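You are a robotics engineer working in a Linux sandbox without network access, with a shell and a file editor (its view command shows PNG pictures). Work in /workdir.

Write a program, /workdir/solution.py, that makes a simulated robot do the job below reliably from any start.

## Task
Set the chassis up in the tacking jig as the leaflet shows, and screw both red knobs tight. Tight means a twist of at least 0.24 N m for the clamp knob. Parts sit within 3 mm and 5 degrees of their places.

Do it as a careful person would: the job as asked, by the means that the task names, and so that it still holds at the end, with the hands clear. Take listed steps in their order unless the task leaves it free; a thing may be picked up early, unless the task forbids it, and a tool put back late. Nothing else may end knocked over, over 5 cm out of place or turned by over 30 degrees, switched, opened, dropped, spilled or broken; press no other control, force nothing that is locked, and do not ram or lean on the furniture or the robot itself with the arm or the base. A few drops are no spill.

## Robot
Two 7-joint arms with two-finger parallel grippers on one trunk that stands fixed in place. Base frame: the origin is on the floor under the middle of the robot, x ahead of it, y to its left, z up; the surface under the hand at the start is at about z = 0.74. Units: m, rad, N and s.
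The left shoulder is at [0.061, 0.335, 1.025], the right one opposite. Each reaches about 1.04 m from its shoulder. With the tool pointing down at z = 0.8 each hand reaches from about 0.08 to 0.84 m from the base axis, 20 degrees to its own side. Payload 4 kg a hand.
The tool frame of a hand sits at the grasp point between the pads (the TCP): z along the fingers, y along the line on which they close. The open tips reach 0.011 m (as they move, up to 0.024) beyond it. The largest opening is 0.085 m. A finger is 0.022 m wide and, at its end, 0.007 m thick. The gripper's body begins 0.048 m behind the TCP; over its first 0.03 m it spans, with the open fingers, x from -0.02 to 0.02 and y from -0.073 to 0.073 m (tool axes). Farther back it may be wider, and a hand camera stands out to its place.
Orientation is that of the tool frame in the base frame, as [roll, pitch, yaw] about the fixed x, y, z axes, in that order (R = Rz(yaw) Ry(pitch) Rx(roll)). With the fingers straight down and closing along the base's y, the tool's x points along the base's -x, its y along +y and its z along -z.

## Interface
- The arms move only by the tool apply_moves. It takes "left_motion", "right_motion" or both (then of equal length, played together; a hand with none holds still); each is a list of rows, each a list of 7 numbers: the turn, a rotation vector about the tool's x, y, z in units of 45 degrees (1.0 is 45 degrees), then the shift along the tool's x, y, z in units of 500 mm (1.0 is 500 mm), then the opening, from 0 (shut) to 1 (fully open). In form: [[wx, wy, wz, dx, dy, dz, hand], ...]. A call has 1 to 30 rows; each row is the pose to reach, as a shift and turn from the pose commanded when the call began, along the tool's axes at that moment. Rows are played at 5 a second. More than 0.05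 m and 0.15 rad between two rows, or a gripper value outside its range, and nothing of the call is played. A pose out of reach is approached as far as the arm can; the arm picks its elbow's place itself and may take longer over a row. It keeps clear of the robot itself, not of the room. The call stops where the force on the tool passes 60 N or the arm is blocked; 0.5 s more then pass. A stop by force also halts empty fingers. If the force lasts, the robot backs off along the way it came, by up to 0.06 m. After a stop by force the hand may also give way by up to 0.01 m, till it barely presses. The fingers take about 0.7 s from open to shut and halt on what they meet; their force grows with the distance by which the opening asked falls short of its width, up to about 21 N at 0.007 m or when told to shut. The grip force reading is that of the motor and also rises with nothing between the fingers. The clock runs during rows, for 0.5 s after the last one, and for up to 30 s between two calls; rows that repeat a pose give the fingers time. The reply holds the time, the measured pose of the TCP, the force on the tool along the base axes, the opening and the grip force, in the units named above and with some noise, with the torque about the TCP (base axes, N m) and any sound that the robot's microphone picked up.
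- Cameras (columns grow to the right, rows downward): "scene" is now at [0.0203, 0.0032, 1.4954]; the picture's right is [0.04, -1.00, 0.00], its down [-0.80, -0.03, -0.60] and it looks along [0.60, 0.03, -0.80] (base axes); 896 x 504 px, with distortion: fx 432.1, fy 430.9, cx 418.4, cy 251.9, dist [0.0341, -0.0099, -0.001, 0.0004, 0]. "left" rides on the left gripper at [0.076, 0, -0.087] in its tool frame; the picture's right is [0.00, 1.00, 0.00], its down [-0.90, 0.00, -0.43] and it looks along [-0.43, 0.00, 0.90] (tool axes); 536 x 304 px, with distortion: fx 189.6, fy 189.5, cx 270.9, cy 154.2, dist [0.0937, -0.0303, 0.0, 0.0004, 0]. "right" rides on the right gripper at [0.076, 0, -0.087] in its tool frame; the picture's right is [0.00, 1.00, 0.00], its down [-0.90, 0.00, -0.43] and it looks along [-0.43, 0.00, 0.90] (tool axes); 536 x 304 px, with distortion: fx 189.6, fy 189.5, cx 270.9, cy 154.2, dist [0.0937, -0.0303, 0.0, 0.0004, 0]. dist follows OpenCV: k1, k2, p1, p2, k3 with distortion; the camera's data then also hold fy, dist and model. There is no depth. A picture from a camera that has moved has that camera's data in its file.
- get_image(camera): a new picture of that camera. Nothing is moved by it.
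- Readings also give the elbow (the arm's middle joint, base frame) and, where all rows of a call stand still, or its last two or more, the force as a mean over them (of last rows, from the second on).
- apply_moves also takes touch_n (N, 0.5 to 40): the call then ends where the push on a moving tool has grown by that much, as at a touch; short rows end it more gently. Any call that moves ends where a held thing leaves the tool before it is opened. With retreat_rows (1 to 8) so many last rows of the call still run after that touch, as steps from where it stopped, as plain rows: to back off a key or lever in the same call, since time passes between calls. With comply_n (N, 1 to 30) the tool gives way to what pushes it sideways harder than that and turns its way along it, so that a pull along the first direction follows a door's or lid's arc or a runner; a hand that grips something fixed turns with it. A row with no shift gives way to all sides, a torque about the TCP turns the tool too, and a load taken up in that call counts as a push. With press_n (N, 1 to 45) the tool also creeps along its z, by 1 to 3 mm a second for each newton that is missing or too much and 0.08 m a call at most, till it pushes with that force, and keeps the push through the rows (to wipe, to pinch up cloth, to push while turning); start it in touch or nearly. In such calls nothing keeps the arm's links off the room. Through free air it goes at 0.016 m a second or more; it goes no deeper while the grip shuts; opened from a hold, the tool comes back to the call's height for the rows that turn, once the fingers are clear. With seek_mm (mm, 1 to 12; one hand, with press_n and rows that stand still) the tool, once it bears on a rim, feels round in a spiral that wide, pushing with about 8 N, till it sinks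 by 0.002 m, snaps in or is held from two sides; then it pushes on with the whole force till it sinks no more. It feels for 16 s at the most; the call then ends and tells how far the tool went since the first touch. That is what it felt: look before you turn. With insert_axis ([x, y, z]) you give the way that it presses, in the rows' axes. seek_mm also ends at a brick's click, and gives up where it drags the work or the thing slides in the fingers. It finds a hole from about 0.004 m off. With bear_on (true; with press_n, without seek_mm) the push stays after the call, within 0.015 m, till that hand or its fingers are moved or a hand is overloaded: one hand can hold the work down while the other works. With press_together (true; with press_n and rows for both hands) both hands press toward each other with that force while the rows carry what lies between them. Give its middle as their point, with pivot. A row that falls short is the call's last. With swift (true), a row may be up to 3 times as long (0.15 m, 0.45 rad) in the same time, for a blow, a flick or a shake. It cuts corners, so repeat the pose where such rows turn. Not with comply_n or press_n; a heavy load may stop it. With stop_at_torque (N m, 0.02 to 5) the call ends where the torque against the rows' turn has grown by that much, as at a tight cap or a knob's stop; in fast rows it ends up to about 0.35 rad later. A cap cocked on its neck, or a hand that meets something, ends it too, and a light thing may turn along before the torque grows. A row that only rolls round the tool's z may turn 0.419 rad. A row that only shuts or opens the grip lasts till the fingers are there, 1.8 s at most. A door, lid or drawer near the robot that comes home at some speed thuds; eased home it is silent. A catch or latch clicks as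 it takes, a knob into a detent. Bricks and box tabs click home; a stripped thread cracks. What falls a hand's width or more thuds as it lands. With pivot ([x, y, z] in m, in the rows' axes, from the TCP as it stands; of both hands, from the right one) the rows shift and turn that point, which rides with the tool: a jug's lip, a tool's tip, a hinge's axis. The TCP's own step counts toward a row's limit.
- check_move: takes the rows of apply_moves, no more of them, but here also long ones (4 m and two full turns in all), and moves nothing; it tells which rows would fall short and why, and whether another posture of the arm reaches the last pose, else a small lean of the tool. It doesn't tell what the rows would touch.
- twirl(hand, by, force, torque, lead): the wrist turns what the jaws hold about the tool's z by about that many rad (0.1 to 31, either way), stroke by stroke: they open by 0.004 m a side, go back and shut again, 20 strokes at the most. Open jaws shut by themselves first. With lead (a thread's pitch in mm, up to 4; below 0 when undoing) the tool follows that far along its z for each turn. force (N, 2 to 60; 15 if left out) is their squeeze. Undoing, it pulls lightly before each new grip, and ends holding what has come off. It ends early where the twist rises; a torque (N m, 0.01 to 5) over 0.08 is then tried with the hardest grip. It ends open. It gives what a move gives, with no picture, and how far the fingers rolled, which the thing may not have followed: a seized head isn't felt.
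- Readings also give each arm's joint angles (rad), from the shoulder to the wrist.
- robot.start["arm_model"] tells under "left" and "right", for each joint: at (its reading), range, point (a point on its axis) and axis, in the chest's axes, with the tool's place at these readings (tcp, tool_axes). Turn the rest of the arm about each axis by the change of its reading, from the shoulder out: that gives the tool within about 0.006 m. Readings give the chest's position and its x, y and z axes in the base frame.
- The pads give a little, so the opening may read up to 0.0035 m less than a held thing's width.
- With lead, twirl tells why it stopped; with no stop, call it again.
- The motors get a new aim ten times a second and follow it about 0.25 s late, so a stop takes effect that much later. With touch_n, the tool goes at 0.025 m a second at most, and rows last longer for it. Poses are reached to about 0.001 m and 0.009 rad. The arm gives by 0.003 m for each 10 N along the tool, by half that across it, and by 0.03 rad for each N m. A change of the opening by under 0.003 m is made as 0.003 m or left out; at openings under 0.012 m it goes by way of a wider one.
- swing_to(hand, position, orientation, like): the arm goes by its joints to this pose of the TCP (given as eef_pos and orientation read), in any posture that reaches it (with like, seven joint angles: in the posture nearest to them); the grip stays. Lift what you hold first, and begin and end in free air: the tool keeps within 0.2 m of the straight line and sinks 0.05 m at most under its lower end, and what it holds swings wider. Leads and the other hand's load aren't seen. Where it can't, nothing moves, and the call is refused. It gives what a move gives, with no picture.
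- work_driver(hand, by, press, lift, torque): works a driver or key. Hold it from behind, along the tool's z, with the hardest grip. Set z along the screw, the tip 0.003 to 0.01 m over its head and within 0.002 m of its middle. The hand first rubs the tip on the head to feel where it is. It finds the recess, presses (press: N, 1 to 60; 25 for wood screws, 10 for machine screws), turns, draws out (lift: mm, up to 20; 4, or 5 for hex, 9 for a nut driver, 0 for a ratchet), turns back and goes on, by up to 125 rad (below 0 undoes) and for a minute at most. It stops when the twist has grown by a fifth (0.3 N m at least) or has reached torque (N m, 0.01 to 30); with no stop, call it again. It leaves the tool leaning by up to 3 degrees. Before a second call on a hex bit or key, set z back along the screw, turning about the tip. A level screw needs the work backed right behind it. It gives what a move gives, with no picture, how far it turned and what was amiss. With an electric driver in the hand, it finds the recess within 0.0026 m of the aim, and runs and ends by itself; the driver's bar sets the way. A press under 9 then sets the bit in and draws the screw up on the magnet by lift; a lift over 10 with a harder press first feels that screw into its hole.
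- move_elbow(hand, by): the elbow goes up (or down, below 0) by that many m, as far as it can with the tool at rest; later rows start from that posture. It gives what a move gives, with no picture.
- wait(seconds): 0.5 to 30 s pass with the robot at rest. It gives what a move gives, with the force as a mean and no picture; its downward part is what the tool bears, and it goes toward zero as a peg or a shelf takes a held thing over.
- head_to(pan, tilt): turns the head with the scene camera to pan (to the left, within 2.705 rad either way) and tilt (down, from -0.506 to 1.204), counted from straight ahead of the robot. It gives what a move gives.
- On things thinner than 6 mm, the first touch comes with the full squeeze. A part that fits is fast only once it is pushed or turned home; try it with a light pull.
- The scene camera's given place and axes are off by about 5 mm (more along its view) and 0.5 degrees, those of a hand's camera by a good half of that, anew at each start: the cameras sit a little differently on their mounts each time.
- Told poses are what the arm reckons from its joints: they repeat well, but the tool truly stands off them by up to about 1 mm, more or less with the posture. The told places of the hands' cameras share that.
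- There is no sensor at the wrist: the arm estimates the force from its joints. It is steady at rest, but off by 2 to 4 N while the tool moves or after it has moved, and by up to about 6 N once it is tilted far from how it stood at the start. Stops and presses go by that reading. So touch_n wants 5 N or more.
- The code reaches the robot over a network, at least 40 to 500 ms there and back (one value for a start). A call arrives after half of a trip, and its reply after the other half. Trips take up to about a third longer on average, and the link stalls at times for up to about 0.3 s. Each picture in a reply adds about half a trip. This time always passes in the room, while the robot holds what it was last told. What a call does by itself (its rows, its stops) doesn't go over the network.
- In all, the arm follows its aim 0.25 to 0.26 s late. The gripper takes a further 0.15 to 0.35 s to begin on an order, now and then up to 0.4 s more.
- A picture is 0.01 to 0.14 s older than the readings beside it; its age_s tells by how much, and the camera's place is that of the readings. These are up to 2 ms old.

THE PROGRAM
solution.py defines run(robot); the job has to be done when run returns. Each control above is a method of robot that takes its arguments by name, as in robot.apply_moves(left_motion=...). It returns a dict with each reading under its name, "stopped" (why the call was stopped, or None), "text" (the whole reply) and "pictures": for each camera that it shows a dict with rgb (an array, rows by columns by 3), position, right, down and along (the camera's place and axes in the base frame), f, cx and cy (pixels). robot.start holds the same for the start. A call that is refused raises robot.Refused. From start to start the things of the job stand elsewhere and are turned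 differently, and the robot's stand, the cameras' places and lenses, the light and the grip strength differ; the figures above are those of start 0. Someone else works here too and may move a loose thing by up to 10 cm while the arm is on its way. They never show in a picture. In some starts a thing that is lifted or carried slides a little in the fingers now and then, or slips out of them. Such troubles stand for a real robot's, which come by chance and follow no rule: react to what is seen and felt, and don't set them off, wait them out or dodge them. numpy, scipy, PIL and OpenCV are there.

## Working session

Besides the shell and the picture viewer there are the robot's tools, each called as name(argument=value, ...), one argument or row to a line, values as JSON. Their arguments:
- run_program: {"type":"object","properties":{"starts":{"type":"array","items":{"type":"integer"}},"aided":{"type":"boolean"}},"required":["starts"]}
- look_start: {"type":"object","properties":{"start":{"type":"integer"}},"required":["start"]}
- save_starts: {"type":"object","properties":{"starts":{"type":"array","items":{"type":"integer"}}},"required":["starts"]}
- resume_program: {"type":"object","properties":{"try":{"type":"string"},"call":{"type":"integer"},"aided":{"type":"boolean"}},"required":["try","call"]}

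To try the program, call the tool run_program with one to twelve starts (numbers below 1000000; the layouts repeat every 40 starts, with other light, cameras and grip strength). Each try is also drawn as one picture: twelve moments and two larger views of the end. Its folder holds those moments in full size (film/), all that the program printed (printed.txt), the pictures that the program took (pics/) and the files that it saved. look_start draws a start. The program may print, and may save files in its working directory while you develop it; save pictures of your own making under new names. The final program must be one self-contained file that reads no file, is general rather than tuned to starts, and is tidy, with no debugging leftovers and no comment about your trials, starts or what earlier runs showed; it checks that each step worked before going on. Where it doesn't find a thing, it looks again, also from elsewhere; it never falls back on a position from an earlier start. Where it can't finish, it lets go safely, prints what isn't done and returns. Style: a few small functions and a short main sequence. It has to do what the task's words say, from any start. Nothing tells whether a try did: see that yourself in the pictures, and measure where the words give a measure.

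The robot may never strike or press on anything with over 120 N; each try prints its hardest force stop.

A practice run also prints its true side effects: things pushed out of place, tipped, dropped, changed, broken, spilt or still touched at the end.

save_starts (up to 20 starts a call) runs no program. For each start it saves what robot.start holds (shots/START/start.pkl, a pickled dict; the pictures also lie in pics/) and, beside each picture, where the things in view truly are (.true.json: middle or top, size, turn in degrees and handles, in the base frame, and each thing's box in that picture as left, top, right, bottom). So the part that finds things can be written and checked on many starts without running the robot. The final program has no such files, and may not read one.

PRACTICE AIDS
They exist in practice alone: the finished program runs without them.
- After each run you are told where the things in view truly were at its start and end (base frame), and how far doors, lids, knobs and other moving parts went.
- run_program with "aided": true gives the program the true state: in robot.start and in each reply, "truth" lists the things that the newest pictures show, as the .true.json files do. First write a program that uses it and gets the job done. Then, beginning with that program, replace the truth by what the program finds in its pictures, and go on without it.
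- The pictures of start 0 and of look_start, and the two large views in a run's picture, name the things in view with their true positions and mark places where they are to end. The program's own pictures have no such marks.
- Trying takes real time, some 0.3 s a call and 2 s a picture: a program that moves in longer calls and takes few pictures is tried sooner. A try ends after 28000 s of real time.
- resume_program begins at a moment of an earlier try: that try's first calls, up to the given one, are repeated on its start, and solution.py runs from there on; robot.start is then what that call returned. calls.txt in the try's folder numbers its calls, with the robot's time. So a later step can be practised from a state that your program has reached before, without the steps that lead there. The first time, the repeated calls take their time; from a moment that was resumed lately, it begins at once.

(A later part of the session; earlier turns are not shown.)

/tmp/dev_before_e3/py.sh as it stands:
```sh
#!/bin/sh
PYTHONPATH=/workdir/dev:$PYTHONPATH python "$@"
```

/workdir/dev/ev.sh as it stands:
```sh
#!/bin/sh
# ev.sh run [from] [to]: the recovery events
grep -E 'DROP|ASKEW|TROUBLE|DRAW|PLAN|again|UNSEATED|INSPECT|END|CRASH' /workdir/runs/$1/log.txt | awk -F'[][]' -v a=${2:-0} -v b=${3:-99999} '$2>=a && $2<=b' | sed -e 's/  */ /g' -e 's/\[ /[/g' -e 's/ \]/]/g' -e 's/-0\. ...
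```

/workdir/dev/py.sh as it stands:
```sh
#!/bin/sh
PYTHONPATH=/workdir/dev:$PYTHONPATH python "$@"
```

View /workdir/v/a.png

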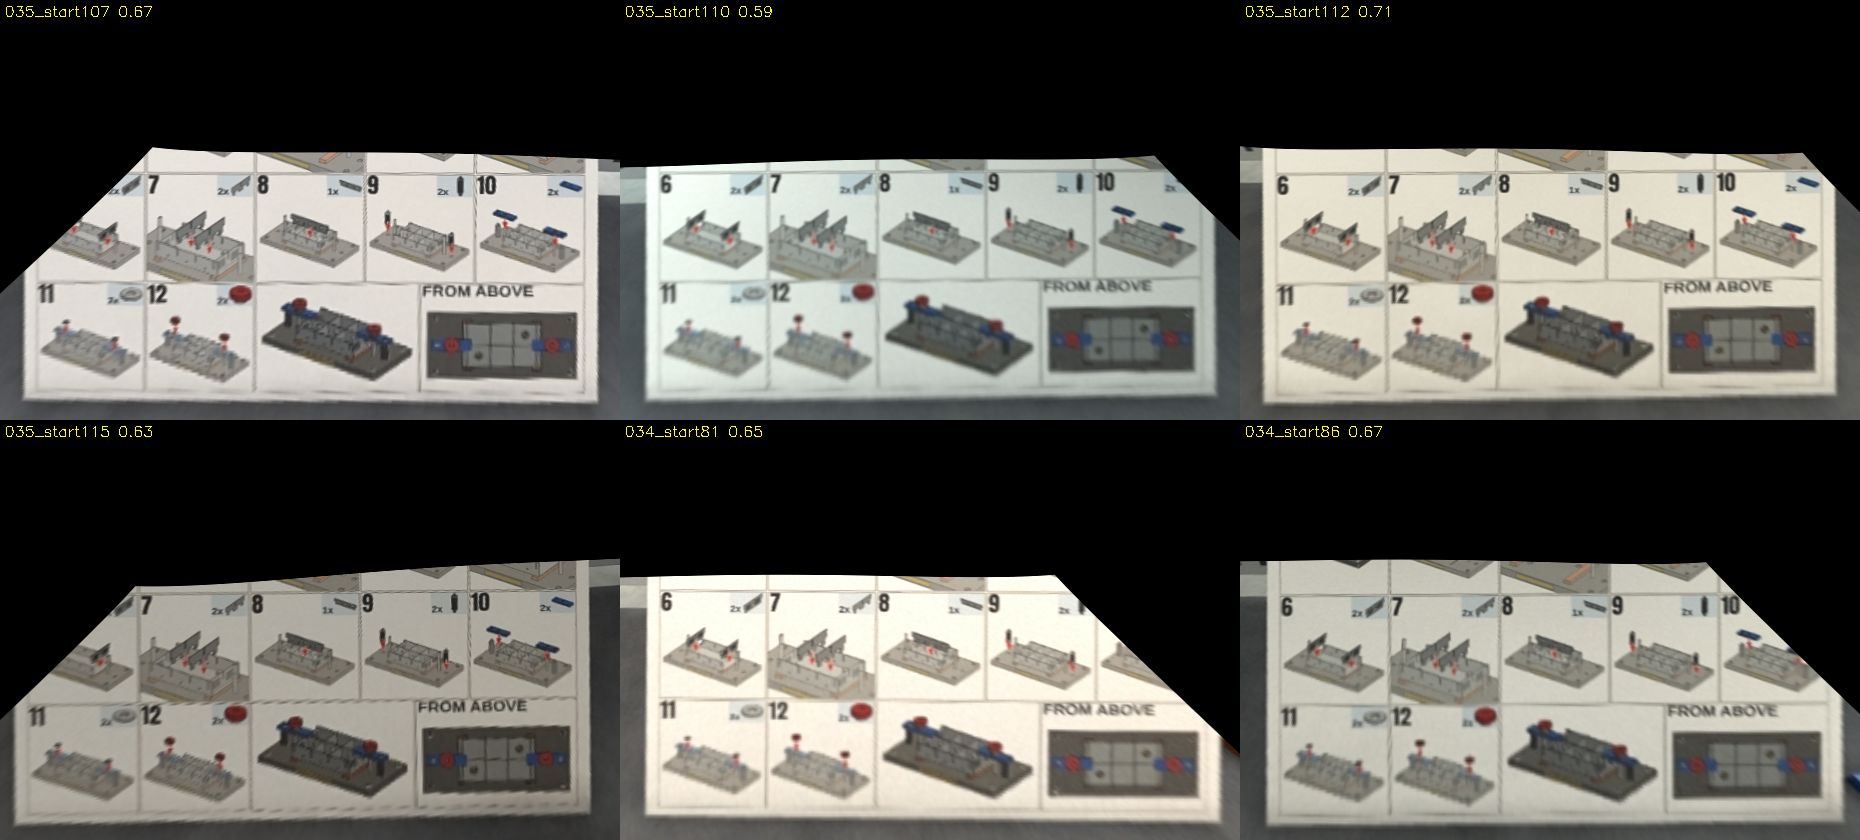

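run_program(
  starts=[87,90,92,94,95,98,104,106,118,119],
)

```text
start 87: the program ran to its end; ended at 1717 s after 642 calls; force stops 0; side effects: none; picture: runs/036_start87/film.png
truly, at the start (base frame, m): chassis channel middle [0.393, 0.097, 0.76], turned -154.0 degrees; spine plate middle [0.74, 0.284, 0.767], turned -68.0 degrees; vented end wall middle [0.641, 0.305, 0.767], turned 22.0 degrees; arched divider middle [0.669, 0.234, 0.767], turned 22.0 degrees; arched divider middle [0.684, 0.199, 0.767], turned 22.0 degrees; vented end wall middle [0.655, 0.269, 0.767], turned 22.0 degrees; copper backing bar middle [0.941, -0.352, 0.746], turned -141.0 degrees; locating pin middle [0.866, -0.308, 0.762], turned -53.0 degrees; weld boss middle [0.41, -0.328, 0.748], turned -176.0 degrees; heel post middle [0.78, -0.177, 0.775], turned 147.0 degrees; clamp strap middle [0.434, -0.24, 0.745], turned -157.0 degrees; thick washer middle [0.641, -0.393, 0.768], turned -70.0 degrees; copper backing bar middle [0.767, -0.057, 0.746], turned 166.0 degrees; locating pin middle [0.693, -0.555, 0.762], turned -112.0 degrees; weld boss middle [0.49, -0.259, 0.748], turned 22.0 degrees; heel post middle [0.802, -0.346, 0.775], turned -32.0 degrees
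truly, at the end (base frame, m): chassis channel middle [0.62, -0.05, 0.788], turned -90.0 degrees; spine plate middle [0.62, -0.05, 0.789], turned -90.0 degrees; vented end wall middle [0.62, 0.023, 0.789], turned 0.0 degrees; arched divider middle [0.62, -0.074, 0.789], turned 0.0 degrees; arched divider middle [0.62, -0.026, 0.789], turned 0.0 degrees; vented end wall middle [0.62, -0.122, 0.789], turned 0.0 degrees; copper backing bar middle [0.62, -0.123, 0.762], turned -90.0 degrees; locating pin middle [0.596, -0.002, 0.77], turned -55.0 degrees; weld boss middle [0.644, -0.098, 0.778], turned -165.0 degrees; heel post middle [0.62, 0.084, 0.783], turned -138.0 degrees; clamp strap middle [0.62, 0.055, 0.813], turned 90.0 degrees; copper backing bar middle [0.62, 0.022, 0.762], turned 90.0 degrees; locating pin middle [0.644, -0.098, 0.77], turned -9.0 degrees; weld boss middle [0.596, -0.002, 0.778], turned -89.0 degrees; heel post middle [0.62, -0.184, 0.783], turned 28.0 degrees; clamp strap middle [0.621, -0.155, 0.813], turned -90.0 degrees
The chassis is set up and both knobs are tight.
placed 20 jig [619.62 -52.12]

start 90: the program ran to its end; ended at 1547 s after 602 calls; force stops 0; side effects: none; picture: runs/036_start90/film.png
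truly, at the start (base frame, m): chassis channel middle [0.513, 0.224, 0.76], turned 92.0 degrees; spine plate middle [0.789, 0.344, 0.767], turned -79.0 degrees; vented end wall middle [0.696, 0.384, 0.767], turned 11.0 degrees; arched divider middle [0.71, 0.31, 0.767], turned 11.0 degrees; arched divider middle [0.717, 0.272, 0.767], turned 11.0 degrees; vented end wall middle [0.703, 0.347, 0.767], turned 11.0 degrees; copper backing bar middle [0.483, -0.062, 0.746], turned -102.0 degrees; locating pin middle [0.532, 0.067, 0.762], turned 97.0 degrees; weld boss middle [0.648, 0.071, 0.765], turned 44.0 degrees; heel post middle [0.92, -0.355, 0.775], turned 3.0 degrees; clamp strap middle [0.516, -0.296, 0.745], turned -147.0 degrees; thick washer middle [0.749, -0.326, 0.768], turned -90.0 degrees; copper backing bar middle [0.537, -0.173, 0.746], turned -132.0 degrees; locating pin middle [0.564, -0.442, 0.762], turned 145.0 degrees; weld boss middle [0.648, -0.041, 0.768], turned 120.0 degrees; heel post middle [0.608, -0.489, 0.775], turned 148.0 degrees
truly, at the end (base frame, m): chassis channel middle [0.671, 0.0, 0.788], turned 90.0 degrees; spine plate middle [0.671, -0.001, 0.789], turned -90.0 degrees; vented end wall middle [0.671, 0.072, 0.789], turned 0.0 degrees; arched divider middle [0.671, -0.024, 0.789], turned 0.0 degrees; arched divider middle [0.671, 0.024, 0.789], turned 0.0 degrees; vented end wall middle [0.671, -0.072, 0.789], turned 0.0 degrees; copper backing bar middle [0.67, 0.072, 0.762], turned -90.0 degrees; locating pin middle [0.646, 0.048, 0.77], turned 37.0 degrees; weld boss middle [0.694, -0.048, 0.778], turned 60.0 degrees; heel post middle [0.67, 0.134, 0.783], turned 48.0 degrees; clamp strap middle [0.67, 0.105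, 0.813], turned 90.0 degrees; copper backing bar middle [0.67, -0.073, 0.762], turned -90.0 degrees; locating pin middle [0.694, -0.048, 0.77], turned -107.0 degrees; weld boss middle [0.646, 0.048, 0.778], turned 168.0 degrees; heel post middle [0.67, -0.134, 0.783], turned -106.0 degrees; clamp strap middle [0.671, -0.105, 0.813], turned -90.0 degrees
The chassis is set up and both knobs are tight.
placed 20 jig [669.49   1.11]

start 92: the program ran to its end; ended at 1858 s after 689 calls; force stops 0; side effects: none; picture: runs/036_start92/film.png
truly, at the start (base frame, m): chassis channel middle [0.48, 0.317, 0.76], turned -18.0 degrees; spine plate middle [0.831, 0.44, 0.767], turned -90.0 degrees; vented end wall middle [0.747, 0.497, 0.767], turned 0.0 degrees; arched divider middle [0.747, 0.421, 0.767], turned 0.0 degrees; arched divider middle [0.747, 0.383, 0.767], turned 0.0 degrees; vented end wall middle [0.747, 0.459, 0.767], turned 0.0 degrees; copper backing bar middle [0.472, -0.316, 0.746], turned -109.0 degrees; locating pin middle [0.889, -0.164, 0.762], turned 73.0 degrees; weld boss middle [0.774, 0.154, 0.748], turned 164.0 degrees; heel post middle [0.649, -0.14, 0.775], turned 143.0 degrees; clamp strap middle [0.544, 0.079, 0.745], turned 22.0 degrees; thick washer middle [0.75, -0.215, 0.768], turned -96.0 degrees; copper backing bar middle [0.627, -0.069, 0.746], turned 52.0 degrees; locating pin middle [0.824, 0.174, 0.762], turned -156.0 degrees; weld boss middle [0.518, 0.016, 0.748], turned -46.0 degrees; heel post middle [0.502, -0.101, 0.775], turned 21.0 degrees
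truly, at the end (base frame, m): chassis channel middle [0.669, 0.149, 0.788], turned -90.0 degrees; spine plate middle [0.669, 0.149, 0.789], turned 90.0 degrees; vented end wall middle [0.669, 0.221, 0.789], turned 0.0 degrees; arched divider middle [0.669, 0.126, 0.789], turned 0.0 degrees; arched divider middle [0.669, 0.174, 0.789], turned 0.0 degrees; vented end wall middle [0.669, 0.077, 0.789], turned 0.0 degrees; copper backing bar middle [0.67, 0.078, 0.762], turned -90.0 degrees; locating pin middle [0.694, 0.102, 0.77], turned 101.0 degrees; weld boss middle [0.645, 0.198, 0.778], turned 164.0 degrees; heel post middle [0.67, 0.016, 0.783], turned -161.0 degrees; clamp strap middle [0.67, 0.255, 0.813], turned 90.0 degrees; thick washer middle [0.67, 0.254, 0.82], turned -83.0 degrees; copper backing bar middle [0.67, 0.222, 0.762], turned 90.0 degrees; locating pin middle [0.646, 0.198, 0.77], turned 146.0 degrees; weld boss middle [0.693, 0.102, 0.778], turned -1.0 degrees; heel post middle [0.67, 0.284, 0.783], turned -24.0 degrees
Looking again: the fingers did not get hold of the bar
The chassis is set up and both knobs are tight.
placed 20 jig [669.94 150.09]

start 94: the program ran to its end; ended at 1881 s after 630 calls; force stops 0; side effects: none; picture: runs/036_start94/film.png
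truly, at the start (base frame, m): chassis channel middle [0.404, 0.294, 0.76], turned 108.0 degrees; spine plate middle [0.781, 0.423, 0.767], turned -109.0 degrees; vented end wall middle [0.72, 0.505, 0.767], turned -19.0 degrees; arched divider middle [0.695, 0.433, 0.767], turned -19.0 degrees; arched divider middle [0.682, 0.397, 0.767], turned -19.0 degrees; vented end wall middle [0.708, 0.469, 0.767], turned -19.0 degrees; copper backing bar middle [0.972, -0.178, 0.746], turned 78.0 degrees; locating pin middle [0.639, -0.357, 0.762], turned 17.0 degrees; weld boss middle [0.812, 0.184, 0.748], turned 136.0 degrees; heel post middle [0.529, 0.01, 0.775], turned -131.0 degrees; clamp strap middle [0.633, -0.238, 0.745], turned -119.0 degrees; thick washer middle [0.751, -0.206, 0.768], turned -87.0 degrees; copper backing bar middle [0.452, -0.149, 0.746], turned -173.0 degrees; locating pin middle [0.64, -0.122, 0.762], turned -163.0 degrees; weld boss middle [0.867, -0.171, 0.748], turned -164.0 degrees; heel post middle [0.497, -0.286, 0.775], turned -94.0 degrees
truly, at the end (base frame, m): chassis channel middle [0.671, 0.1, 0.788], turned 90.0 degrees; spine plate middle [0.671, 0.1, 0.789], turned 90.0 degrees; vented end wall middle [0.671, 0.172, 0.789], turned 0.0 degrees; arched divider middle [0.671, 0.076, 0.789], turned 0.0 degrees; arched divider middle [0.671, 0.124, 0.789], turned 0.0 degrees; vented end wall middle [0.671, 0.028, 0.789], turned 0.0 degrees; copper backing bar middle [0.67, 0.028, 0.762], turned 90.0 degrees; locating pin middle [0.694, 0.052, 0.77], turned 111.0 degrees; weld boss middle [0.646, 0.148, 0.778], turned 151.0 degrees; heel post middle [0.67, 0.234, 0.783], turned 169.0 degrees; clamp strap middle [0.671,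 0.205, 0.813], turned 90.0 degrees; copper backing bar middle [0.67, 0.172, 0.762], turned -90.0 degrees; locating pin middle [0.646, 0.148, 0.77], turned -24.0 degrees; weld boss middle [0.694, 0.052, 0.778], turned 151.0 degrees; heel post middle [0.67, -0.034, 0.783], turned -4.0 degrees; clamp strap middle [0.67, -0.005, 0.813], turned -89.0 degrees
The chassis is set up and both knobs are tight.
placed 20 jig [670.45  99.22]

start 95: the program ran to its end; ended at 4724 s after 1567 calls; force stops 0; side effects: none; picture: runs/036_start95/film.png
truly, at the start (base frame, m): chassis channel middle [0.368, 0.248, 0.76], turned -31.0 degrees; spine plate middle [0.718, 0.344, 0.767], turned -93.0 degrees; vented end wall middle [0.637, 0.405, 0.767], turned -3.0 degrees; arched divider middle [0.633, 0.329, 0.767], turned -3.0 degrees; arched divider middle [0.631, 0.291, 0.767], turned -3.0 degrees; vented end wall middle [0.635, 0.367, 0.767], turned -3.0 degrees; copper backing bar middle [0.547, -0.225, 0.746], turned 124.0 degrees; locating pin middle [0.568, -0.415, 0.762], turned 66.0 degrees; weld boss middle [0.763, -0.318, 0.766], turned 105.0 degrees; heel post middle [0.581, -0.461, 0.775], turned 129.0 degrees; clamp strap middle [0.54, -0.343, 0.745], turned 38.0 degrees; thick washer middle [0.678, -0.252, 0.768], turned -84.0 degrees; copper backing bar middle [0.438, -0.026, 0.746], turned -7.0 degrees; locating pin middle [0.382, -0.415, 0.762], turned 112.0 degrees; weld boss middle [0.468, -0.227, 0.748], turned -98.0 degrees; heel post middle [0.716, -0.406, 0.775], turned -129.0 degrees
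truly, at the end (base frame, m): chassis channel middle [0.62, 0.05, 0.788], turned -90.0 degrees; spine plate middle [0.718, 0.344, 0.767], turned -93.0 degrees; vented end wall middle [0.62, 0.121, 0.789], turned 0.0 degrees; arched divider middle [0.633, 0.329, 0.767], turned -3.0 degrees; arched divider middle [0.631, 0.291, 0.767], turned -3.0 degrees; vented end wall middle [0.649, 0.141, 0.776], turned 6.0 degrees; copper backing bar middle [0.62, -0.022, 0.762], turned 90.0 degrees; weld boss middle [0.644, 0.002, 0.778], turned 120.0 degrees; heel post middle [0.581, -0.461, 0.775], turned 129.0 degrees; clamp strap middle [0.54, -0.343, 0.745], turned 38.0 degrees; thick washer middle [0.678, -0.252, 0.768], turned -84.0 degrees; copper backing bar middle [0.62, 0.122, 0.762], turned 90.0 degrees; heel post middle [0.716, -0.406, 0.775], turned -129.0 degrees; clamp strap middle [0.873, -0.383, 0.745], turned -156.0 degrees; thick washer middle [0.684, -0.304, 0.768], turned -84.0 degrees; clamp knob middle [0.466, 0.083, 0.75], turned 92.0 degrees
Looking again: the wall slipped out of the fingers
Looking again: the wall is no longer where it was
Looking again: no wall was found
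Looking again: no wall was found
Looking again: no wall was found
Looking again: no wall was found
Looking again: no wall was found
Looking again: no wall was found
Looking again: no wall was found
Looking again: no wall was found
Looking again: the wall is no longer where it was
Looking again: no wall was found
Looking again: no wall was found
Looking again: no wall was found
Looking again: no wall was found
Looking again: no wall was found
Not in place: wall, divider, divider, spine, post, post, strap, strap, washer, washer, knob, knob
placed 8 jig [619.24  49.71]

start 98: the program ran to its end; ended at 1654 s after 601 calls; force stops 0; side effects: none; picture: runs/036_start98/film.png
truly, at the start (base frame, m): chassis channel middle [0.397, 0.1, 0.76], turned -141.0 degrees; spine plate middle [0.792, 0.286, 0.767], turned -83.0 degrees; vented end wall middle [0.702, 0.333, 0.767], turned 7.0 degrees; arched divider middle [0.711, 0.257, 0.767], turned 7.0 degrees; arched divider middle [0.715, 0.22, 0.767], turned 7.0 degrees; vented end wall middle [0.706, 0.295, 0.767], turned 7.0 degrees; copper backing bar middle [0.388, -0.141, 0.746], turned 79.0 degrees; locating pin middle [0.493, -0.456, 0.762], turned -149.0 degrees; weld boss middle [0.483, -0.249, 0.748], turned 78.0 degrees; heel post middle [0.481, -0.136, 0.775], turned -20.0 degrees; clamp strap middle [0.373, -0.341, 0.745], turned 118.0 degrees; thick washer middle [0.699, -0.376, 0.768], turned -90.0 degrees; copper backing bar middle [0.757, -0.169, 0.746], turned -16.0 degrees; locating pin middle [0.678, -0.238, 0.767], turned 154.0 degrees; weld boss middle [0.558, -0.296, 0.748], turned -166.0 degrees; heel post middle [0.439, -0.192, 0.775], turned -10.0 degrees
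truly, at the end (base frame, m): chassis channel middle [0.62, -0.049, 0.788], turned -90.0 degrees; spine plate middle [0.62, -0.05, 0.789], turned -90.0 degrees; vented end wall middle [0.62, 0.023, 0.789], turned 0.0 degrees; arched divider middle [0.62, -0.074, 0.789], turned 0.0 degrees; arched divider middle [0.62, -0.026, 0.789], turned 0.0 degrees; vented end wall middle [0.62, -0.121, 0.789], turned 0.0 degrees; copper backing bar middle [0.62, -0.123, 0.762], turned 90.0 degrees; weld boss middle [0.596, -0.002, 0.778], turned 90.0 degrees; heel post middle [0.62, 0.084, 0.783], turned -65.0 degrees; clamp strap middle [0.62, -0.156, 0.813], turned -90.0 degrees; copper backing bar middle [0.62, 0.022, 0.762], turned -90.0 degrees; locating pin middle [0.596, -0.002, 0.77], turned -117.0 degrees; heel post middle [0.62, -0.184, 0.783], turned 65.0 degrees; clamp strap middle [0.621, 0.055, 0.813], turned 90.0 degrees; clamp knob middle [0.62, -0.154, 0.832], turned 103.0 degrees; clamp knob middle [0.62, 0.054, 0.832], turned -143.0 degrees
The chassis is set up and both knobs are tight.
placed 20 jig [620.   -49.12]

start 104: the program ran to its end; ended at 1721 s after 641 calls; force stops 0; side effects: none; picture: runs/036_start104/film.png
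truly, at the start (base frame, m): chassis channel middle [0.415, 0.072, 0.76], turned 23.0 degrees; spine plate middle [0.838, 0.335, 0.767], turned -93.0 degrees; vented end wall middle [0.757, 0.396, 0.767], turned -3.0 degrees; arched divider middle [0.753, 0.32, 0.767], turned -3.0 degrees; arched divider middle [0.751, 0.282, 0.767], turned -3.0 degrees; vented end wall middle [0.755, 0.358, 0.767], turned -3.0 degrees; copper backing bar middle [0.694, -0.47, 0.746], turned -81.0 degrees; locating pin middle [0.701, -0.217, 0.767], turned -162.0 degrees; weld boss middle [0.582, 0.064, 0.748], turned 89.0 degrees; heel post middle [0.799, -0.184, 0.775], turned -60.0 degrees; clamp strap middle [0.571, -0.244, 0.745], turned 72.0 degrees; thick washer middle [0.719, -0.348, 0.768], turned -98.0 degrees; copper backing bar middle [0.491, -0.056, 0.746], turned -110.0 degrees; locating pin middle [0.636, -0.389, 0.762], turned -178.0 degrees; weld boss middle [0.544, -0.337, 0.748], turned -154.0 degrees; heel post middle [1.016, -0.308, 0.775], turned 38.0 degrees
truly, at the end (base frame, m): chassis channel middle [0.67, -0.001, 0.788], turned 90.0 degrees; spine plate middle [0.67, 0.0, 0.789], turned 90.0 degrees; vented end wall middle [0.671, 0.071, 0.789], turned 0.0 degrees; arched divider middle [0.67, -0.024, 0.789], turned 0.0 degrees; arched divider middle [0.671, 0.024, 0.789], turned 0.0 degrees; vented end wall middle [0.67, -0.073, 0.789], turned 0.0 degrees; copper backing bar middle [0.67, -0.072, 0.762], turned -90.0 degrees; locating pin middle [0.646, 0.048, 0.77], turned -83.0 degrees; weld boss middle [0.646, 0.048, 0.778], turned 90.0 degrees; heel post middle [0.67, 0.134, 0.783], turned 15.0 degrees; clamp strap middle [0.671, 0.105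, 0.813], turned 90.0 degrees; copper backing bar middle [0.67, 0.072, 0.762], turned -90.0 degrees; locating pin middle [0.694, -0.048, 0.77], turned -86.0 degrees; weld boss middle [0.694, -0.048, 0.778], turned -63.0 degrees; heel post middle [0.67, -0.134, 0.783], turned -21.0 degrees; clamp strap middle [0.67, -0.105, 0.813], turned -89.0 degrees
Looking again: the channel slipped out of the fingers
Looking again: the fingers did not get hold of the boss
The chassis is set up and both knobs are tight.
placed 20 jig [668.73   0.12]

start 106: the program ran to its end; ended at 1669 s after 593 calls; force stops 0; side effects: none; picture: runs/036_start106/film.png
truly, at the start (base frame, m): chassis channel middle [0.537, 0.27, 0.76], turned -80.0 degrees; spine plate middle [0.812, 0.266, 0.767], turned -94.0 degrees; vented end wall middle [0.732, 0.329, 0.767], turned -4.0 degrees; arched divider middle [0.727, 0.253, 0.767], turned -4.0 degrees; arched divider middle [0.724, 0.215, 0.767], turned -4.0 degrees; vented end wall middle [0.73, 0.291, 0.767], turned -4.0 degrees; copper backing bar middle [0.473, -0.021, 0.746], turned -150.0 degrees; locating pin middle [0.79, -0.16, 0.762], turned 91.0 degrees; weld boss middle [0.576, 0.022, 0.764], turned -173.0 degrees; heel post middle [0.479, -0.171, 0.775], turned 109.0 degrees; clamp strap middle [0.358, -0.092, 0.745], turned -101.0 degrees; thick washer middle [0.699, -0.376, 0.768], turned -90.0 degrees; copper backing bar middle [0.547, -0.332, 0.746], turned -103.0 degrees; locating pin middle [0.719, -0.533, 0.762], turned -70.0 degrees; weld boss middle [0.479, -0.128, 0.748], turned 120.0 degrees; heel post middle [0.812, -0.412, 0.775], turned 113.0 degrees
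truly, at the end (base frame, m): chassis channel middle [0.62, -0.05, 0.788], turned -89.0 degrees; spine plate middle [0.62, -0.049, 0.789], turned -89.0 degrees; vented end wall middle [0.619, 0.022, 0.789], turned 1.0 degrees; arched divider middle [0.62, -0.074, 0.789], turned 1.0 degrees; arched divider middle [0.62, -0.026, 0.789], turned 1.0 degrees; vented end wall middle [0.621, -0.122, 0.789], turned 1.0 degrees; copper backing bar middle [0.62, 0.022, 0.762], turned -90.0 degrees; locating pin middle [0.596, -0.002, 0.77], turned 171.0 degrees; heel post middle [0.62, 0.084, 0.783], turned 64.0 degrees; clamp strap middle [0.62, 0.055, 0.813], turned 90.0 degrees; copper backing bar middle [0.62, -0.122, 0.762], turned -90.0 degrees; weld boss middle [0.595, -0.002, 0.778], turned 76.0 degrees; heel post middle [0.62, -0.184, 0.783], turned 172.0 degrees; clamp strap middle [0.62, -0.155, 0.813], turned -90.0 degrees; clamp knob middle [0.62, 0.054, 0.832], turned -1.0 degrees; clamp knob middle [0.62, -0.154, 0.832], turned 81.0 degrees
The chassis is set up and both knobs are tight.
placed 20 jig [619.71 -49.55]

start 118: the program ran to its end; ended at 1823 s after 657 calls; force stops 0; side effects: none; picture: runs/036_start118/film.png
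truly, at the start (base frame, m): chassis channel middle [0.355, 0.263, 0.76], turned -24.0 degrees; spine plate middle [0.754, 0.38, 0.767], turned -75.0 degrees; vented end wall middle [0.659, 0.414, 0.767], turned 15.0 degrees; arched divider middle [0.678, 0.34, 0.767], turned 15.0 degrees; arched divider middle [0.688, 0.303, 0.767], turned 15.0 degrees; vented end wall middle [0.668, 0.377, 0.767], turned 15.0 degrees; copper backing bar middle [0.852, -0.275, 0.746], turned 159.0 degrees; locating pin middle [0.76, 0.063, 0.762], turned -142.0 degrees; weld boss middle [0.471, -0.153, 0.748], turned 147.0 degrees; heel post middle [0.467, -0.063, 0.775], turned 96.0 degrees; clamp strap middle [0.463, 0.091, 0.745], turned -152.0 degrees; thick washer middle [0.699, -0.276, 0.768], turned -90.0 degrees; copper backing bar middle [0.774, -0.413, 0.746], turned 131.0 degrees; locating pin middle [0.573, -0.154, 0.762], turned -62.0 degrees; weld boss middle [0.836, -0.317, 0.76], turned -68.0 degrees; heel post middle [0.769, -0.131, 0.775], turned 83.0 degrees
truly, at the end (base frame, m): chassis channel middle [0.62, 0.049, 0.788], turned -89.0 degrees; spine plate middle [0.62, 0.049, 0.789], turned -90.0 degrees; vented end wall middle [0.62, 0.122, 0.789], turned 0.0 degrees; arched divider middle [0.621, 0.025, 0.789], turned 0.0 degrees; arched divider middle [0.62, 0.073, 0.789], turned 0.0 degrees; vented end wall middle [0.621, -0.023, 0.789], turned 1.0 degrees; copper backing bar middle [0.62, 0.122, 0.762], turned -90.0 degrees; locating pin middle [0.644, 0.002, 0.77], turned -119.0 degrees; weld boss middle [0.645, 0.002, 0.778], turned 178.0 degrees; heel post middle [0.62, 0.184, 0.783], turned 52.0 degrees; clamp strap middle [0.62, 0.154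, 0.813], turned 90.0 degrees; copper backing bar middle [0.62, -0.022, 0.762], turned 90.0 degrees; locating pin middle [0.596, 0.098, 0.77], turned 12.0 degrees; weld boss middle [0.596, 0.098, 0.778], turned 38.0 degrees; heel post middle [0.62, -0.084, 0.783], turned 129.0 degrees; clamp strap middle [0.62, -0.054, 0.813], turned -90.0 degrees
Looking again: the bar slipped out of the fingers
Looking again: the pin slipped out of the fingers
The chassis is set up and both knobs are tight.
placed 20 jig [619.3   50.18]

start 119: the program ran to its end; ended at 1685 s after 582 calls; force stops 0; side effects: none; picture: runs/036_start119/film.png
truly, at the start (base frame, m): chassis channel middle [0.487, 0.276, 0.76], turned 94.0 degrees; spine plate middle [0.756, 0.299, 0.767], turned -91.0 degrees; vented end wall middle [0.673, 0.358, 0.767], turned -1.0 degrees; arched divider middle [0.672, 0.282, 0.767], turned -1.0 degrees; arched divider middle [0.671, 0.244, 0.767], turned -1.0 degrees; vented end wall middle [0.673, 0.32, 0.767], turned -1.0 degrees; copper backing bar middle [0.654, -0.397, 0.746], turned -8.0 degrees; locating pin middle [0.607, -0.275, 0.762], turned -76.0 degrees; weld boss middle [0.503, -0.107, 0.748], turned -28.0 degrees; heel post middle [0.371, -0.205, 0.775], turned 5.0 degrees; clamp strap middle [0.46, -0.402, 0.745], turned -20.0 degrees; thick washer middle [0.731, -0.31, 0.768], turned -100.0 degrees; copper backing bar middle [0.729, -0.524, 0.746], turned -49.0 degrees; locating pin middle [0.883, -0.396, 0.762], turned 33.0 degrees; weld boss middle [0.708, -0.497, 0.748], turned -143.0 degrees; heel post middle [0.903, -0.226, 0.775], turned -168.0 degrees
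truly, at the end (base frame, m): chassis channel middle [0.67, 0.0, 0.788], turned 90.0 degrees; spine plate middle [0.67, 0.0, 0.789], turned -90.0 degrees; vented end wall middle [0.671, 0.072, 0.789], turned 0.0 degrees; arched divider middle [0.671, -0.024, 0.789], turned 0.0 degrees; arched divider middle [0.671, 0.024, 0.789], turned 0.0 degrees; vented end wall middle [0.671, -0.072, 0.789], turned 0.0 degrees; copper backing bar middle [0.67, 0.072, 0.762], turned -90.0 degrees; locating pin middle [0.646, 0.048, 0.77], turned 12.0 degrees; weld boss middle [0.646, 0.048, 0.778], turned 32.0 degrees; heel post middle [0.67, -0.134, 0.783], turned 79.0 degrees; clamp strap middle [0.671, -0.105, 0.813], turned -89.0 degrees; copper backing bar middle [0.67, -0.072, 0.762], turned -90.0 degrees; locating pin middle [0.694, -0.048, 0.77], turned 108.0 degrees; weld boss middle [0.695, -0.048, 0.778], turned -1.0 degrees; heel post middle [0.67, 0.134, 0.783], turned -124.0 degrees; clamp strap middle [0.67, 0.104, 0.813], turned 90.0 degrees
The chassis is set up and both knobs are tight.
placed 20 jig [669.9    0.52]
```

```bash
cd /workdir/dev; for s in 87 90 92 94 95 98 104 106 118 119; do echo "== $s: $(grep -c 'torque asked' ../runs/036_start$s/log.txt) $(grep END ../runs/036_start$s/log.txt)"; done; W=170 ./ev.sh 036_start95 66 400 | head -70
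```

```text
== 87: 2 [152] END 2511 cpu 175 MB 267
== 90: 2 [140] END 2347 cpu 166 MB 293
== 92: 2 [162] END 2839 cpu 245 MB 264
== 94: 2 [146] END 2624 cpu 172 MB 287
== 95: 0 [694] END 8250 cpu 4096 MB 316
== 98: 2 [146] END 2476 cpu 165 MB 266
== 104: 2 [152] END 2484 cpu 198 MB 266
== 106: 2 [146] END 2566 cpu 175 MB 280
== 118: 2 [156] END 2634 cpu 247 MB 265
== 119: 2 [140] END 2366 cpu 151 MB 258
[66] again wall 1.0 [0.44 -0.71 0.09] tilt 0 2 
[66] PLAN wall left 3.1 lean [15. 15.] head -3 [-12. 0 19.] swing 0 from [0.64 0.41 0.77] to [0.62 0.12 0.77] seat 506.9
[70] again wall 1.0 [0.33 -0.37 -0.05] tilt 0 2 
[70] PLAN wall left 3.11 lean [15. 15.] head -3 [-12. 0 19.] swing 0 from [0.63 0.37 0.77] to [0.62 -0.02 0.77] seat 556.7
[70] TROUBLE the wall slipped
[74] ASKEW wall 0.62 [647.75 140.85 775.65] [0 0.61 0.79] True tr [626.94 172.62 759.72] 
[78] ASKEW wall 0.51 [659.26 140.77 787.77] [0.43 0.45 -0.78] True tr [621.38 63.2 769.72] 
[82] ASKEW wall 0.41 [611.58 226. 781.7] [-0.82 0.47 -0.34] True tr [631.51 289.56 758.] 
[84] again wall 0.41 [0.44 1.67 -4.94] tilt 40 2 
[84] TROUBLE the wall is no longer where it was 708.0 717.5
[88] ASKEW wall 0.62 [647.77 140.79 775.49] [0 0.61 0.79] True tr [647.75 140.85 759.72] 
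[108] ASKEW wall 0.63 [647.69 140.73 776.2] [0.01 0.61 0.79] True tr [647.75 140.85 759.72] 
[112] ASKEW wall 0.63 [647.75 140.83 775.14] [0 0.61 0.79] True tr [626.94 172.62 759.72] 
[116] ASKEW wall 0.5 [677.73 138.33 797.66] [0.72 0.45 -0.53] True tr [621.38 63.2 769.72] 
[132] TROUBLE no wall was found 1011.4 1036.5
[152] ASKEW wall 0.41 [594.29 231.19 778.28] [-0.79 0.55 -0.26] True tr [664. 315. 758.] 
[156] ASKEW wall 0.39 [562.97 229.47 770.49] [-0.67 0.57 -0.49] True tr [599.93 316.34 758.] 
[160] ASKEW wall 0.42 [613.69 219.83 766.61] [-0.75 0.5 -0.43] True tr [631.51 289.56 758.] 
[176] TROUBLE no wall was found 1293.0 1317.4
[196] ASKEW wall 0.39 [645.68 229.89 784.39] [0.8 0.48 -0.36] True tr [667.07 310.66 758.] 
[200] ASKEW wall 0.39 [559.28 227.78 772.27] [-0.65 0.58 -0.49] True tr [599.93 313.34 758.] 
[204] ASKEW wall 0.39 [654.31 153.87 809.18] [0.67 0.25 -0.7] True tr [653.88 210.58 740.] 
[220] TROUBLE no wall was found 1572.4 1597.0
[240] ASKEW wall 0.3 [566.28 318.25 756.34] [-0.15 0.02 -0.99] True tr [597. 312. 758.] 
[244] ASKEW wall 0.39 [597.77 230.25 779.9] [0.66 0.58 -0.48] True tr [667.07 310.66 758.] 
[248] ASKEW wall 0.41 [617.7 212.37 758.44] [-0.01 -0.17 0.99] True tr [633.06 242.35 740.] 
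[264] TROUBLE no wall was found 1852.4 1877.3
[284] ASKEW wall 0.43 [595.69 231.36 780.92] [-0.85 0.5 -0.18] True tr [664. 315. 758.] 
[288] ASKEW wall 0.36 [565.47 338.24 763.63] [-0.13 -0.05 0.99] True tr [599.93 316.34 758.] 
[292] ASKEW wall 0.64 [647.8 140.89 776.02] [0.01 0.61 0.79] True tr [627.51 132.93 759.72] 
[308] TROUBLE no wall was found 2133.7 2157.7
[328] ASKEW wall 0.41 [608.67 232.71 787.32] [-0.75 0.55 -0.36] True tr [667.07 310.66 758.] 
[332] ASKEW wall 0.42 [601.61 231.69 783.38] [0.71 0.55 -0.44] True tr [599.93 310.34 758.] 
[336] ASKEW wall 0.34 [569.06 369.31 759.57] [0.17 0.2 -0.96] True tr [637.63 359.29 758.] 
[352] TROUBLE no wall was found 2412.6 2437.2
[372] ASKEW wall 0.4 [632.47 233.09 787.39] [-0.82 0.43 -0.38] True tr [664. 309. 758.] 
[376] ASKEW wall 0.4 [594.87 229.61 784.53] [0.7 0.51 -0.51] True tr [599.93 310.34 758.] 
[380] ASKEW wall 0.53 [647.68 138.57 777.48] [-0.07 0.52 0.85] True tr [690.34 85.29 759.72] 
[396] TROUBLE no wall was found 2693.8 2718.8
```

```bash
cd /workdir/dev; ./py.sh lk.py 036_start95 raw 71 72 73 74 83 84; W=170 ./ev.sh 036_start95 400 700 | grep -v -E 'ASKEW wall 0\.[234]' | head -30
```

```text
[424] ASKEW wall 0.61 [647.69 140.84 775.37] [0 0.61 0.79] True tr [669.52 117.06 767.72] 
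[440] TROUBLE no wall was found 2978.4 3002.4
[468] ASKEW wall 0.68 [577.67 37.01 795.77] [0.05 0.25 -0.97] True tr [663.97 7.65 769.72] 
[470] again wall 0.3 [-2.26 -2. -11.25] tilt 167 2 
[470] TROUBLE the wall is no longer where it was 3245.2 3104.9
[518] TROUBLE no wall was found 3532.8 3556.7
[542] ASKEW wall 0.63 [647.74 140.89 776.09] [0 0.61 0.79] True tr [583.8 106.74 769.72] 
[562] TROUBLE no wall was found 3816.4 3841.1
[586] ASKEW wall 0.53 [584.24 23.1 808.46] [0.63 0.17 0.76] True tr [620.26 -18.55 769.72] 
[606] TROUBLE no wall was found 4111.2 4136.2
[650] TROUBLE no wall was found 4396.5 4420.9
[694] TROUBLE no wall was found 4681.3 4706.1
[694] END 8250 cpu 4096 MB 316
```

View /workdir/v/a.png

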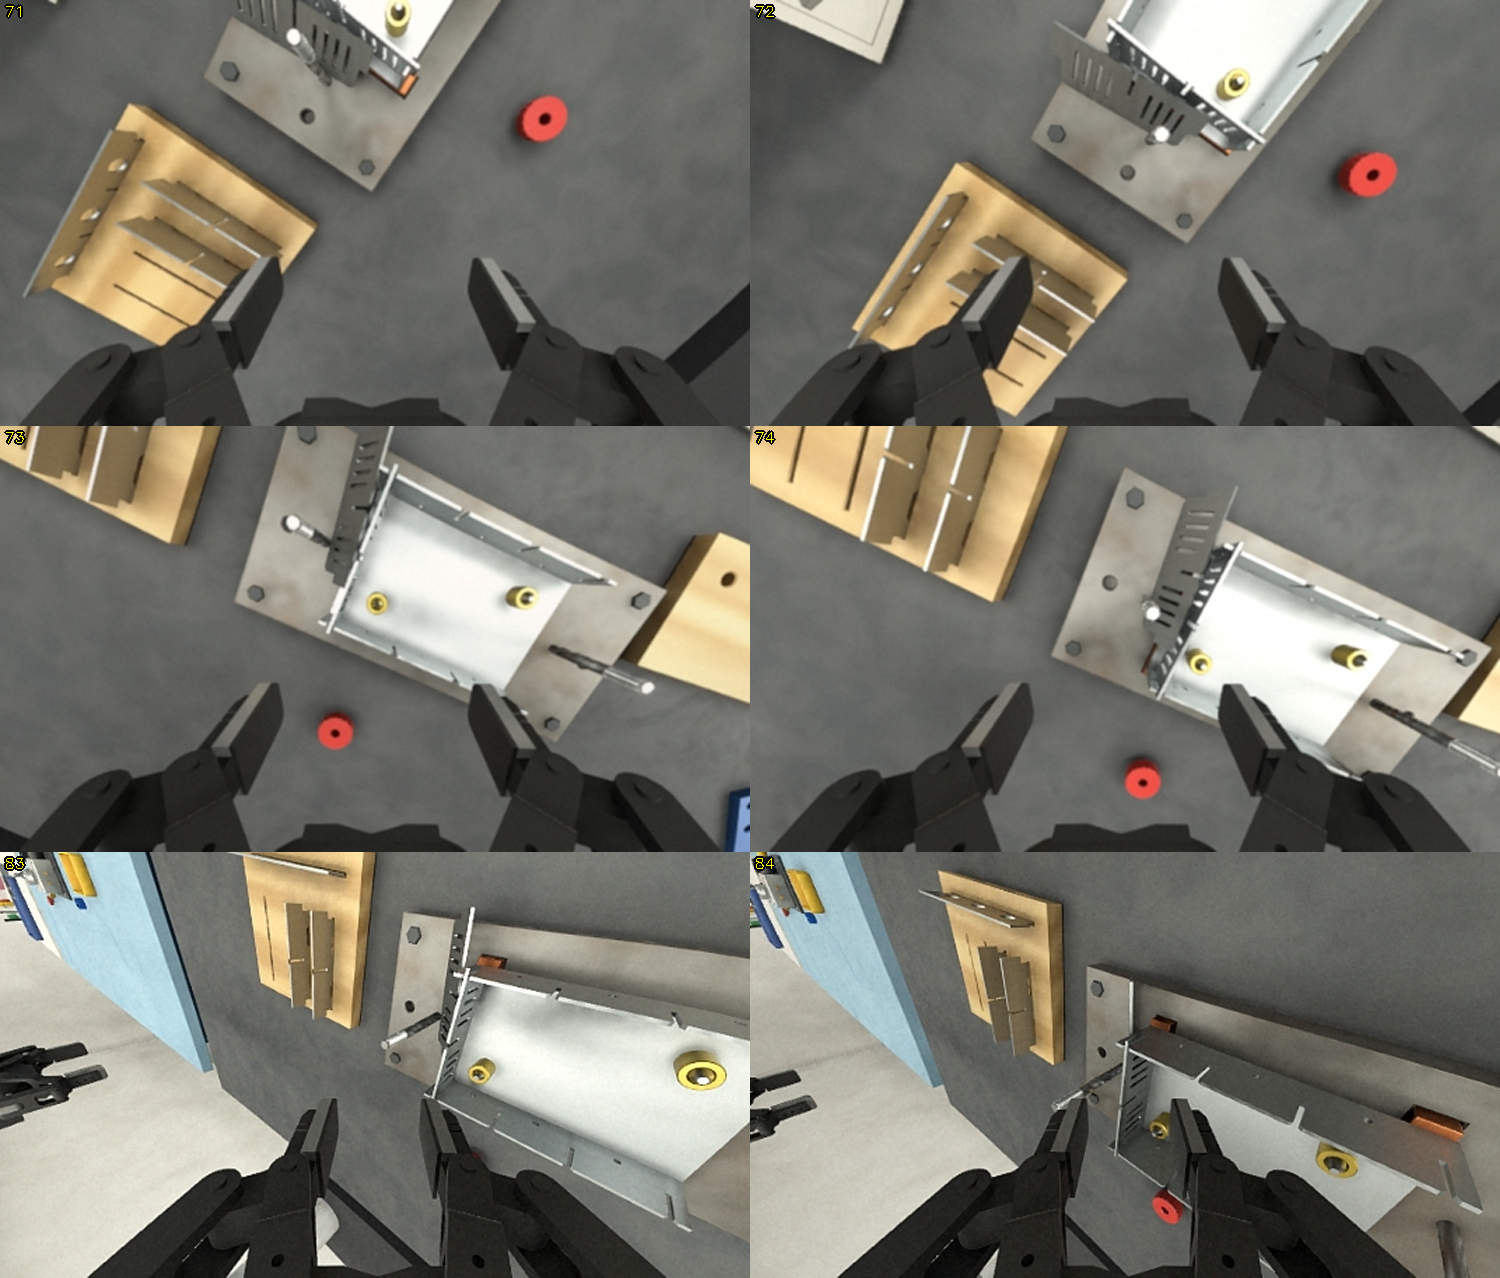

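```bash
cd /workdir/dev; cat x_drop.py | head -60; grep -n -E ' (55[0-9]|56[0-9]|57[0-9]|58[0-9])\.[0-9]' ../runs/036_start95/calls.txt | cut -c1-140 | head -20; grep -h -E 'again.* (wall|divider|spine|bar|strap|boss|washer|pin|post|knob|channel) ' ../runs/03[0-6]*/log.txt | awk '$4<0.56' | cut -c1-110 | head -40
```

```text
# practice harness: lets parts go on purpose, to exercise the recovery
EARLY, LATE = ('bar', 'pin', 'channel', 'boss'), ('post', 'strap', 'washer', 'knob')
SCEN = {10: EARLY + PLATES, 15: EARLY + LATE, 18: PLATES + LATE, 25: PLATES + LATE, 26: EARLY + PLATES, 38: LATE, 39: LATE}
SEED = 1
KEYS = {10: (0.4914, 0.2341), 15: (0.4177, 0.1915), 18: (0.448, 0.1046), 24: (0.5075, 0.195), 25: (0.5052, 0.2014), 26: (0.4968, 0.22),
        38: (0.5234, 0.1464), 39: (0.5252, 0.1408), 0: (0.4267, 0.1716), 22: (0.4182, 0.1919), 2: (0.5147, 0.1753)}
H = dict(count=collections.Counter(), todo=None, scen={})
run0, deliver0, play0, check0 = run, deliver, Arm.play, check_hold


def run(robot):
    key = min(KEYS, key=lambda k: np.linalg.norm(np.subtract(robot.start['left_eef_pos'][:2], KEYS[k])))
    H['scen'] = SCEN.get(key, {}); H['rng'] = np.random.default_rng(key * 100 + SEED); log('SCEN', key, H['scen'])
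    run0(robot)


def deliver(cell, plan, target, entry):
    kind = plan.arm.load.kind; H['todo'] = None
    key = (kind, sum(t.placed for t in cell.every(kind)))
    if entry and kind in H['scen'] and not H['count'][key]:
        H['count'][key] += 1; H['todo'] = 'mid%.2f' % H['rng'].uniform(0.03, 0.99); H['goal'] = target[:3, 3]; H['from'] = plan.arm.T[:3, 3].copy()
    deliver0(cell, plan, target, entry)


def drop(arm):
    log('DROP', arm.load.kind, H['todo'], (arm.T @ arm.hold)[:3, 3] * 1000); H['todo'] = None
    load, arm.load = arm.load, None
    arm.grip(max(arm.gap + 0.008, 0.013)); arm.opening = 0; arm.load = load
    play0(arm, [arm.aim] * 2)
    arm.grip(0)


def play(arm, path, **options):
    todo = H['todo'] if arm.load else None
    if todo and todo.startswith('mid'):
        d = np.array([np.linalg.norm(((P @ arm.hold)[:3, 3] - H['goal'])[:2]) for P in path]) < (1 - float(todo[3:])) * np.linalg.norm((H['from'] - H['goal'])[:2])
        if d.any():
            k = int(np.argmax(d)) + 1
            play0(arm, path[:k]); drop(arm); path = path[k:]
    stopped = play0(arm, path, **options)
    if todo == 'lift':
        drop(arm)
    if todo == 'slide':
        H['todo'] = None; log('FAKE SLIDE')
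        T = arm.T @ arm.hold
        arm.hold = inverse(arm.T) @ shifted(turned(T, 8 * DEG * T[:3, 1], arm.T[:3, 3]), 0.003 * Z)
    return stopped


def check_hold(arm, view):
    if H['todo'] == 'high':
        drop(arm)
    check0(arm, view)


Arm.play = play
246:246 554.3 s apply_moves
247:247 554.4 s get_image
248:248 556.7 s apply_moves
249:249 556.8 s get_image
250:250 561.2 s apply_moves
251:251 563.0 s apply_moves
252:252 564.3 s apply_moves
253:253 566.3 s apply_moves
254:254 569.4 s apply_moves
255:255 570.6 s apply_moves
256:256 572.4 s apply_moves
257:257 577.1 s apply_moves
258:258 577.2 s get_image
259:259 579.5 s apply_moves
260:260 579.6 s get_image
261:261 584.0 s apply_moves
262:262 584.1 s get_image
263:263 586.4 s apply_moves
264:264 586.5 s get_image
[124] again washer 0.55 [0.51 0.14 0.48] tilt 0 2 
[130] again knob 0.03 [ 3.23 20.38  3.15] tilt 47 2 
[130] again washer 0.55 [-0.81 -0.32  0.08] tilt 0 2 
[124] again washer 0.53 [-0.46 -1.05  0.67] tilt 0 2 
[130] again washer 0.54 [-0.23 -0.32  0.04] tilt 7 2 
[30] again bar 0.48 [-0.38 -0.62 -0.73] tilt 0 2 
[40] again pin 0.55 [-0.63  0.49 -0.2 ] tilt 0 2 
[46] again pin 0.53 [-0.32 -0.05 -0.88] tilt 0 2 
[116] again washer 0.48 [-0.22  0.34 -0.25] tilt 0 2 
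[122] again washer 0.48 [-0.16  0.74 -0.17] tilt 0 2 
[88] again post 0.49 [-0.06 -0.47  0.24] tilt 0 2 
[50] again pin 0.53 [-1.53  3.98 -0.13] tilt 90 2 
[52] again pin 0.42 [-1.88 -1.47 -0.  ] tilt 0 2 
[52] again pin 0.53 [ 1.14 -1.65 -0.05] tilt 90 2 
[54] again pin 0.01 [7.5 6.  0. ] tilt 0 2 
[84] again pin 0.0 [-12.   -12.    14.02] tilt 0 0 
[114] again washer 0.55 [1.24 0.45 0.05] tilt 0 2 
[116] again pin 0.15 [ 8.33  0.93 -7.88] tilt 0 2 
[164] again pin 0.11 [-3.25  1.32 -4.59] tilt 1 2 
[200] again pin 0.09 [ 11.19  13.55 -14.04] tilt 90 2 
[230] again pin 0.4 [-2.2  -4.64 -0.14] tilt 0 2 
[260] again pin 0.04 [0. 0. 0.] tilt 3 2 
[268] again pin 0.04 [0. 0. 0.] tilt 4 2 
[118] again washer 0.51 [-0.59  0.33 -0.41] tilt 0 2 
[36] again pin 0.55 [-0.6   0.54  1.09] tilt 4 2 
[104] again post 0.53 [ 0.03 -0.21  0.07] tilt 0 2 
[112] again post 0.54 [-0.09 -0.24  0.25] tilt 0 2 
[90] again post 0.41 [-0.45  1.01 -0.28] tilt 0 2 
[52] again pin 0.55 [0.63 0.53 0.2 ] tilt 90 4 
[128] again post 0.53 [-0.37 -0.49  0.1 ] tilt 0 2 
[134] again strap 0.1 [-12.01  30.26   0.75] tilt 0 2 
[124] again post 0.55 [-0.19  2.71  0.24] tilt 0 2 
[100] again post 0.41 [0.85 0.22 0.02] tilt 0 2 
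[106] again post 0.45 [ 0.01 -0.73 -0.02] tilt 0 2 
[80] again wall 0.53 [ 0.2   0.31 -0.03] tilt 8 2 
[132] again post 0.55 [-0.03 -0.27 -0.06] tilt 0 2 
[140] again divider 0.3 [-0.51  0.69 -2.68] tilt 92 2 
[106] again wall 0.47 [1.48 0.5  0.89] tilt 9 2 
[162] again knob 0.44 [ 1.24 -0.21 -0.01] tilt 0 2 
[118] again washer 0.55 [-0.39 -0.75  0.61] tilt 0 2 
```

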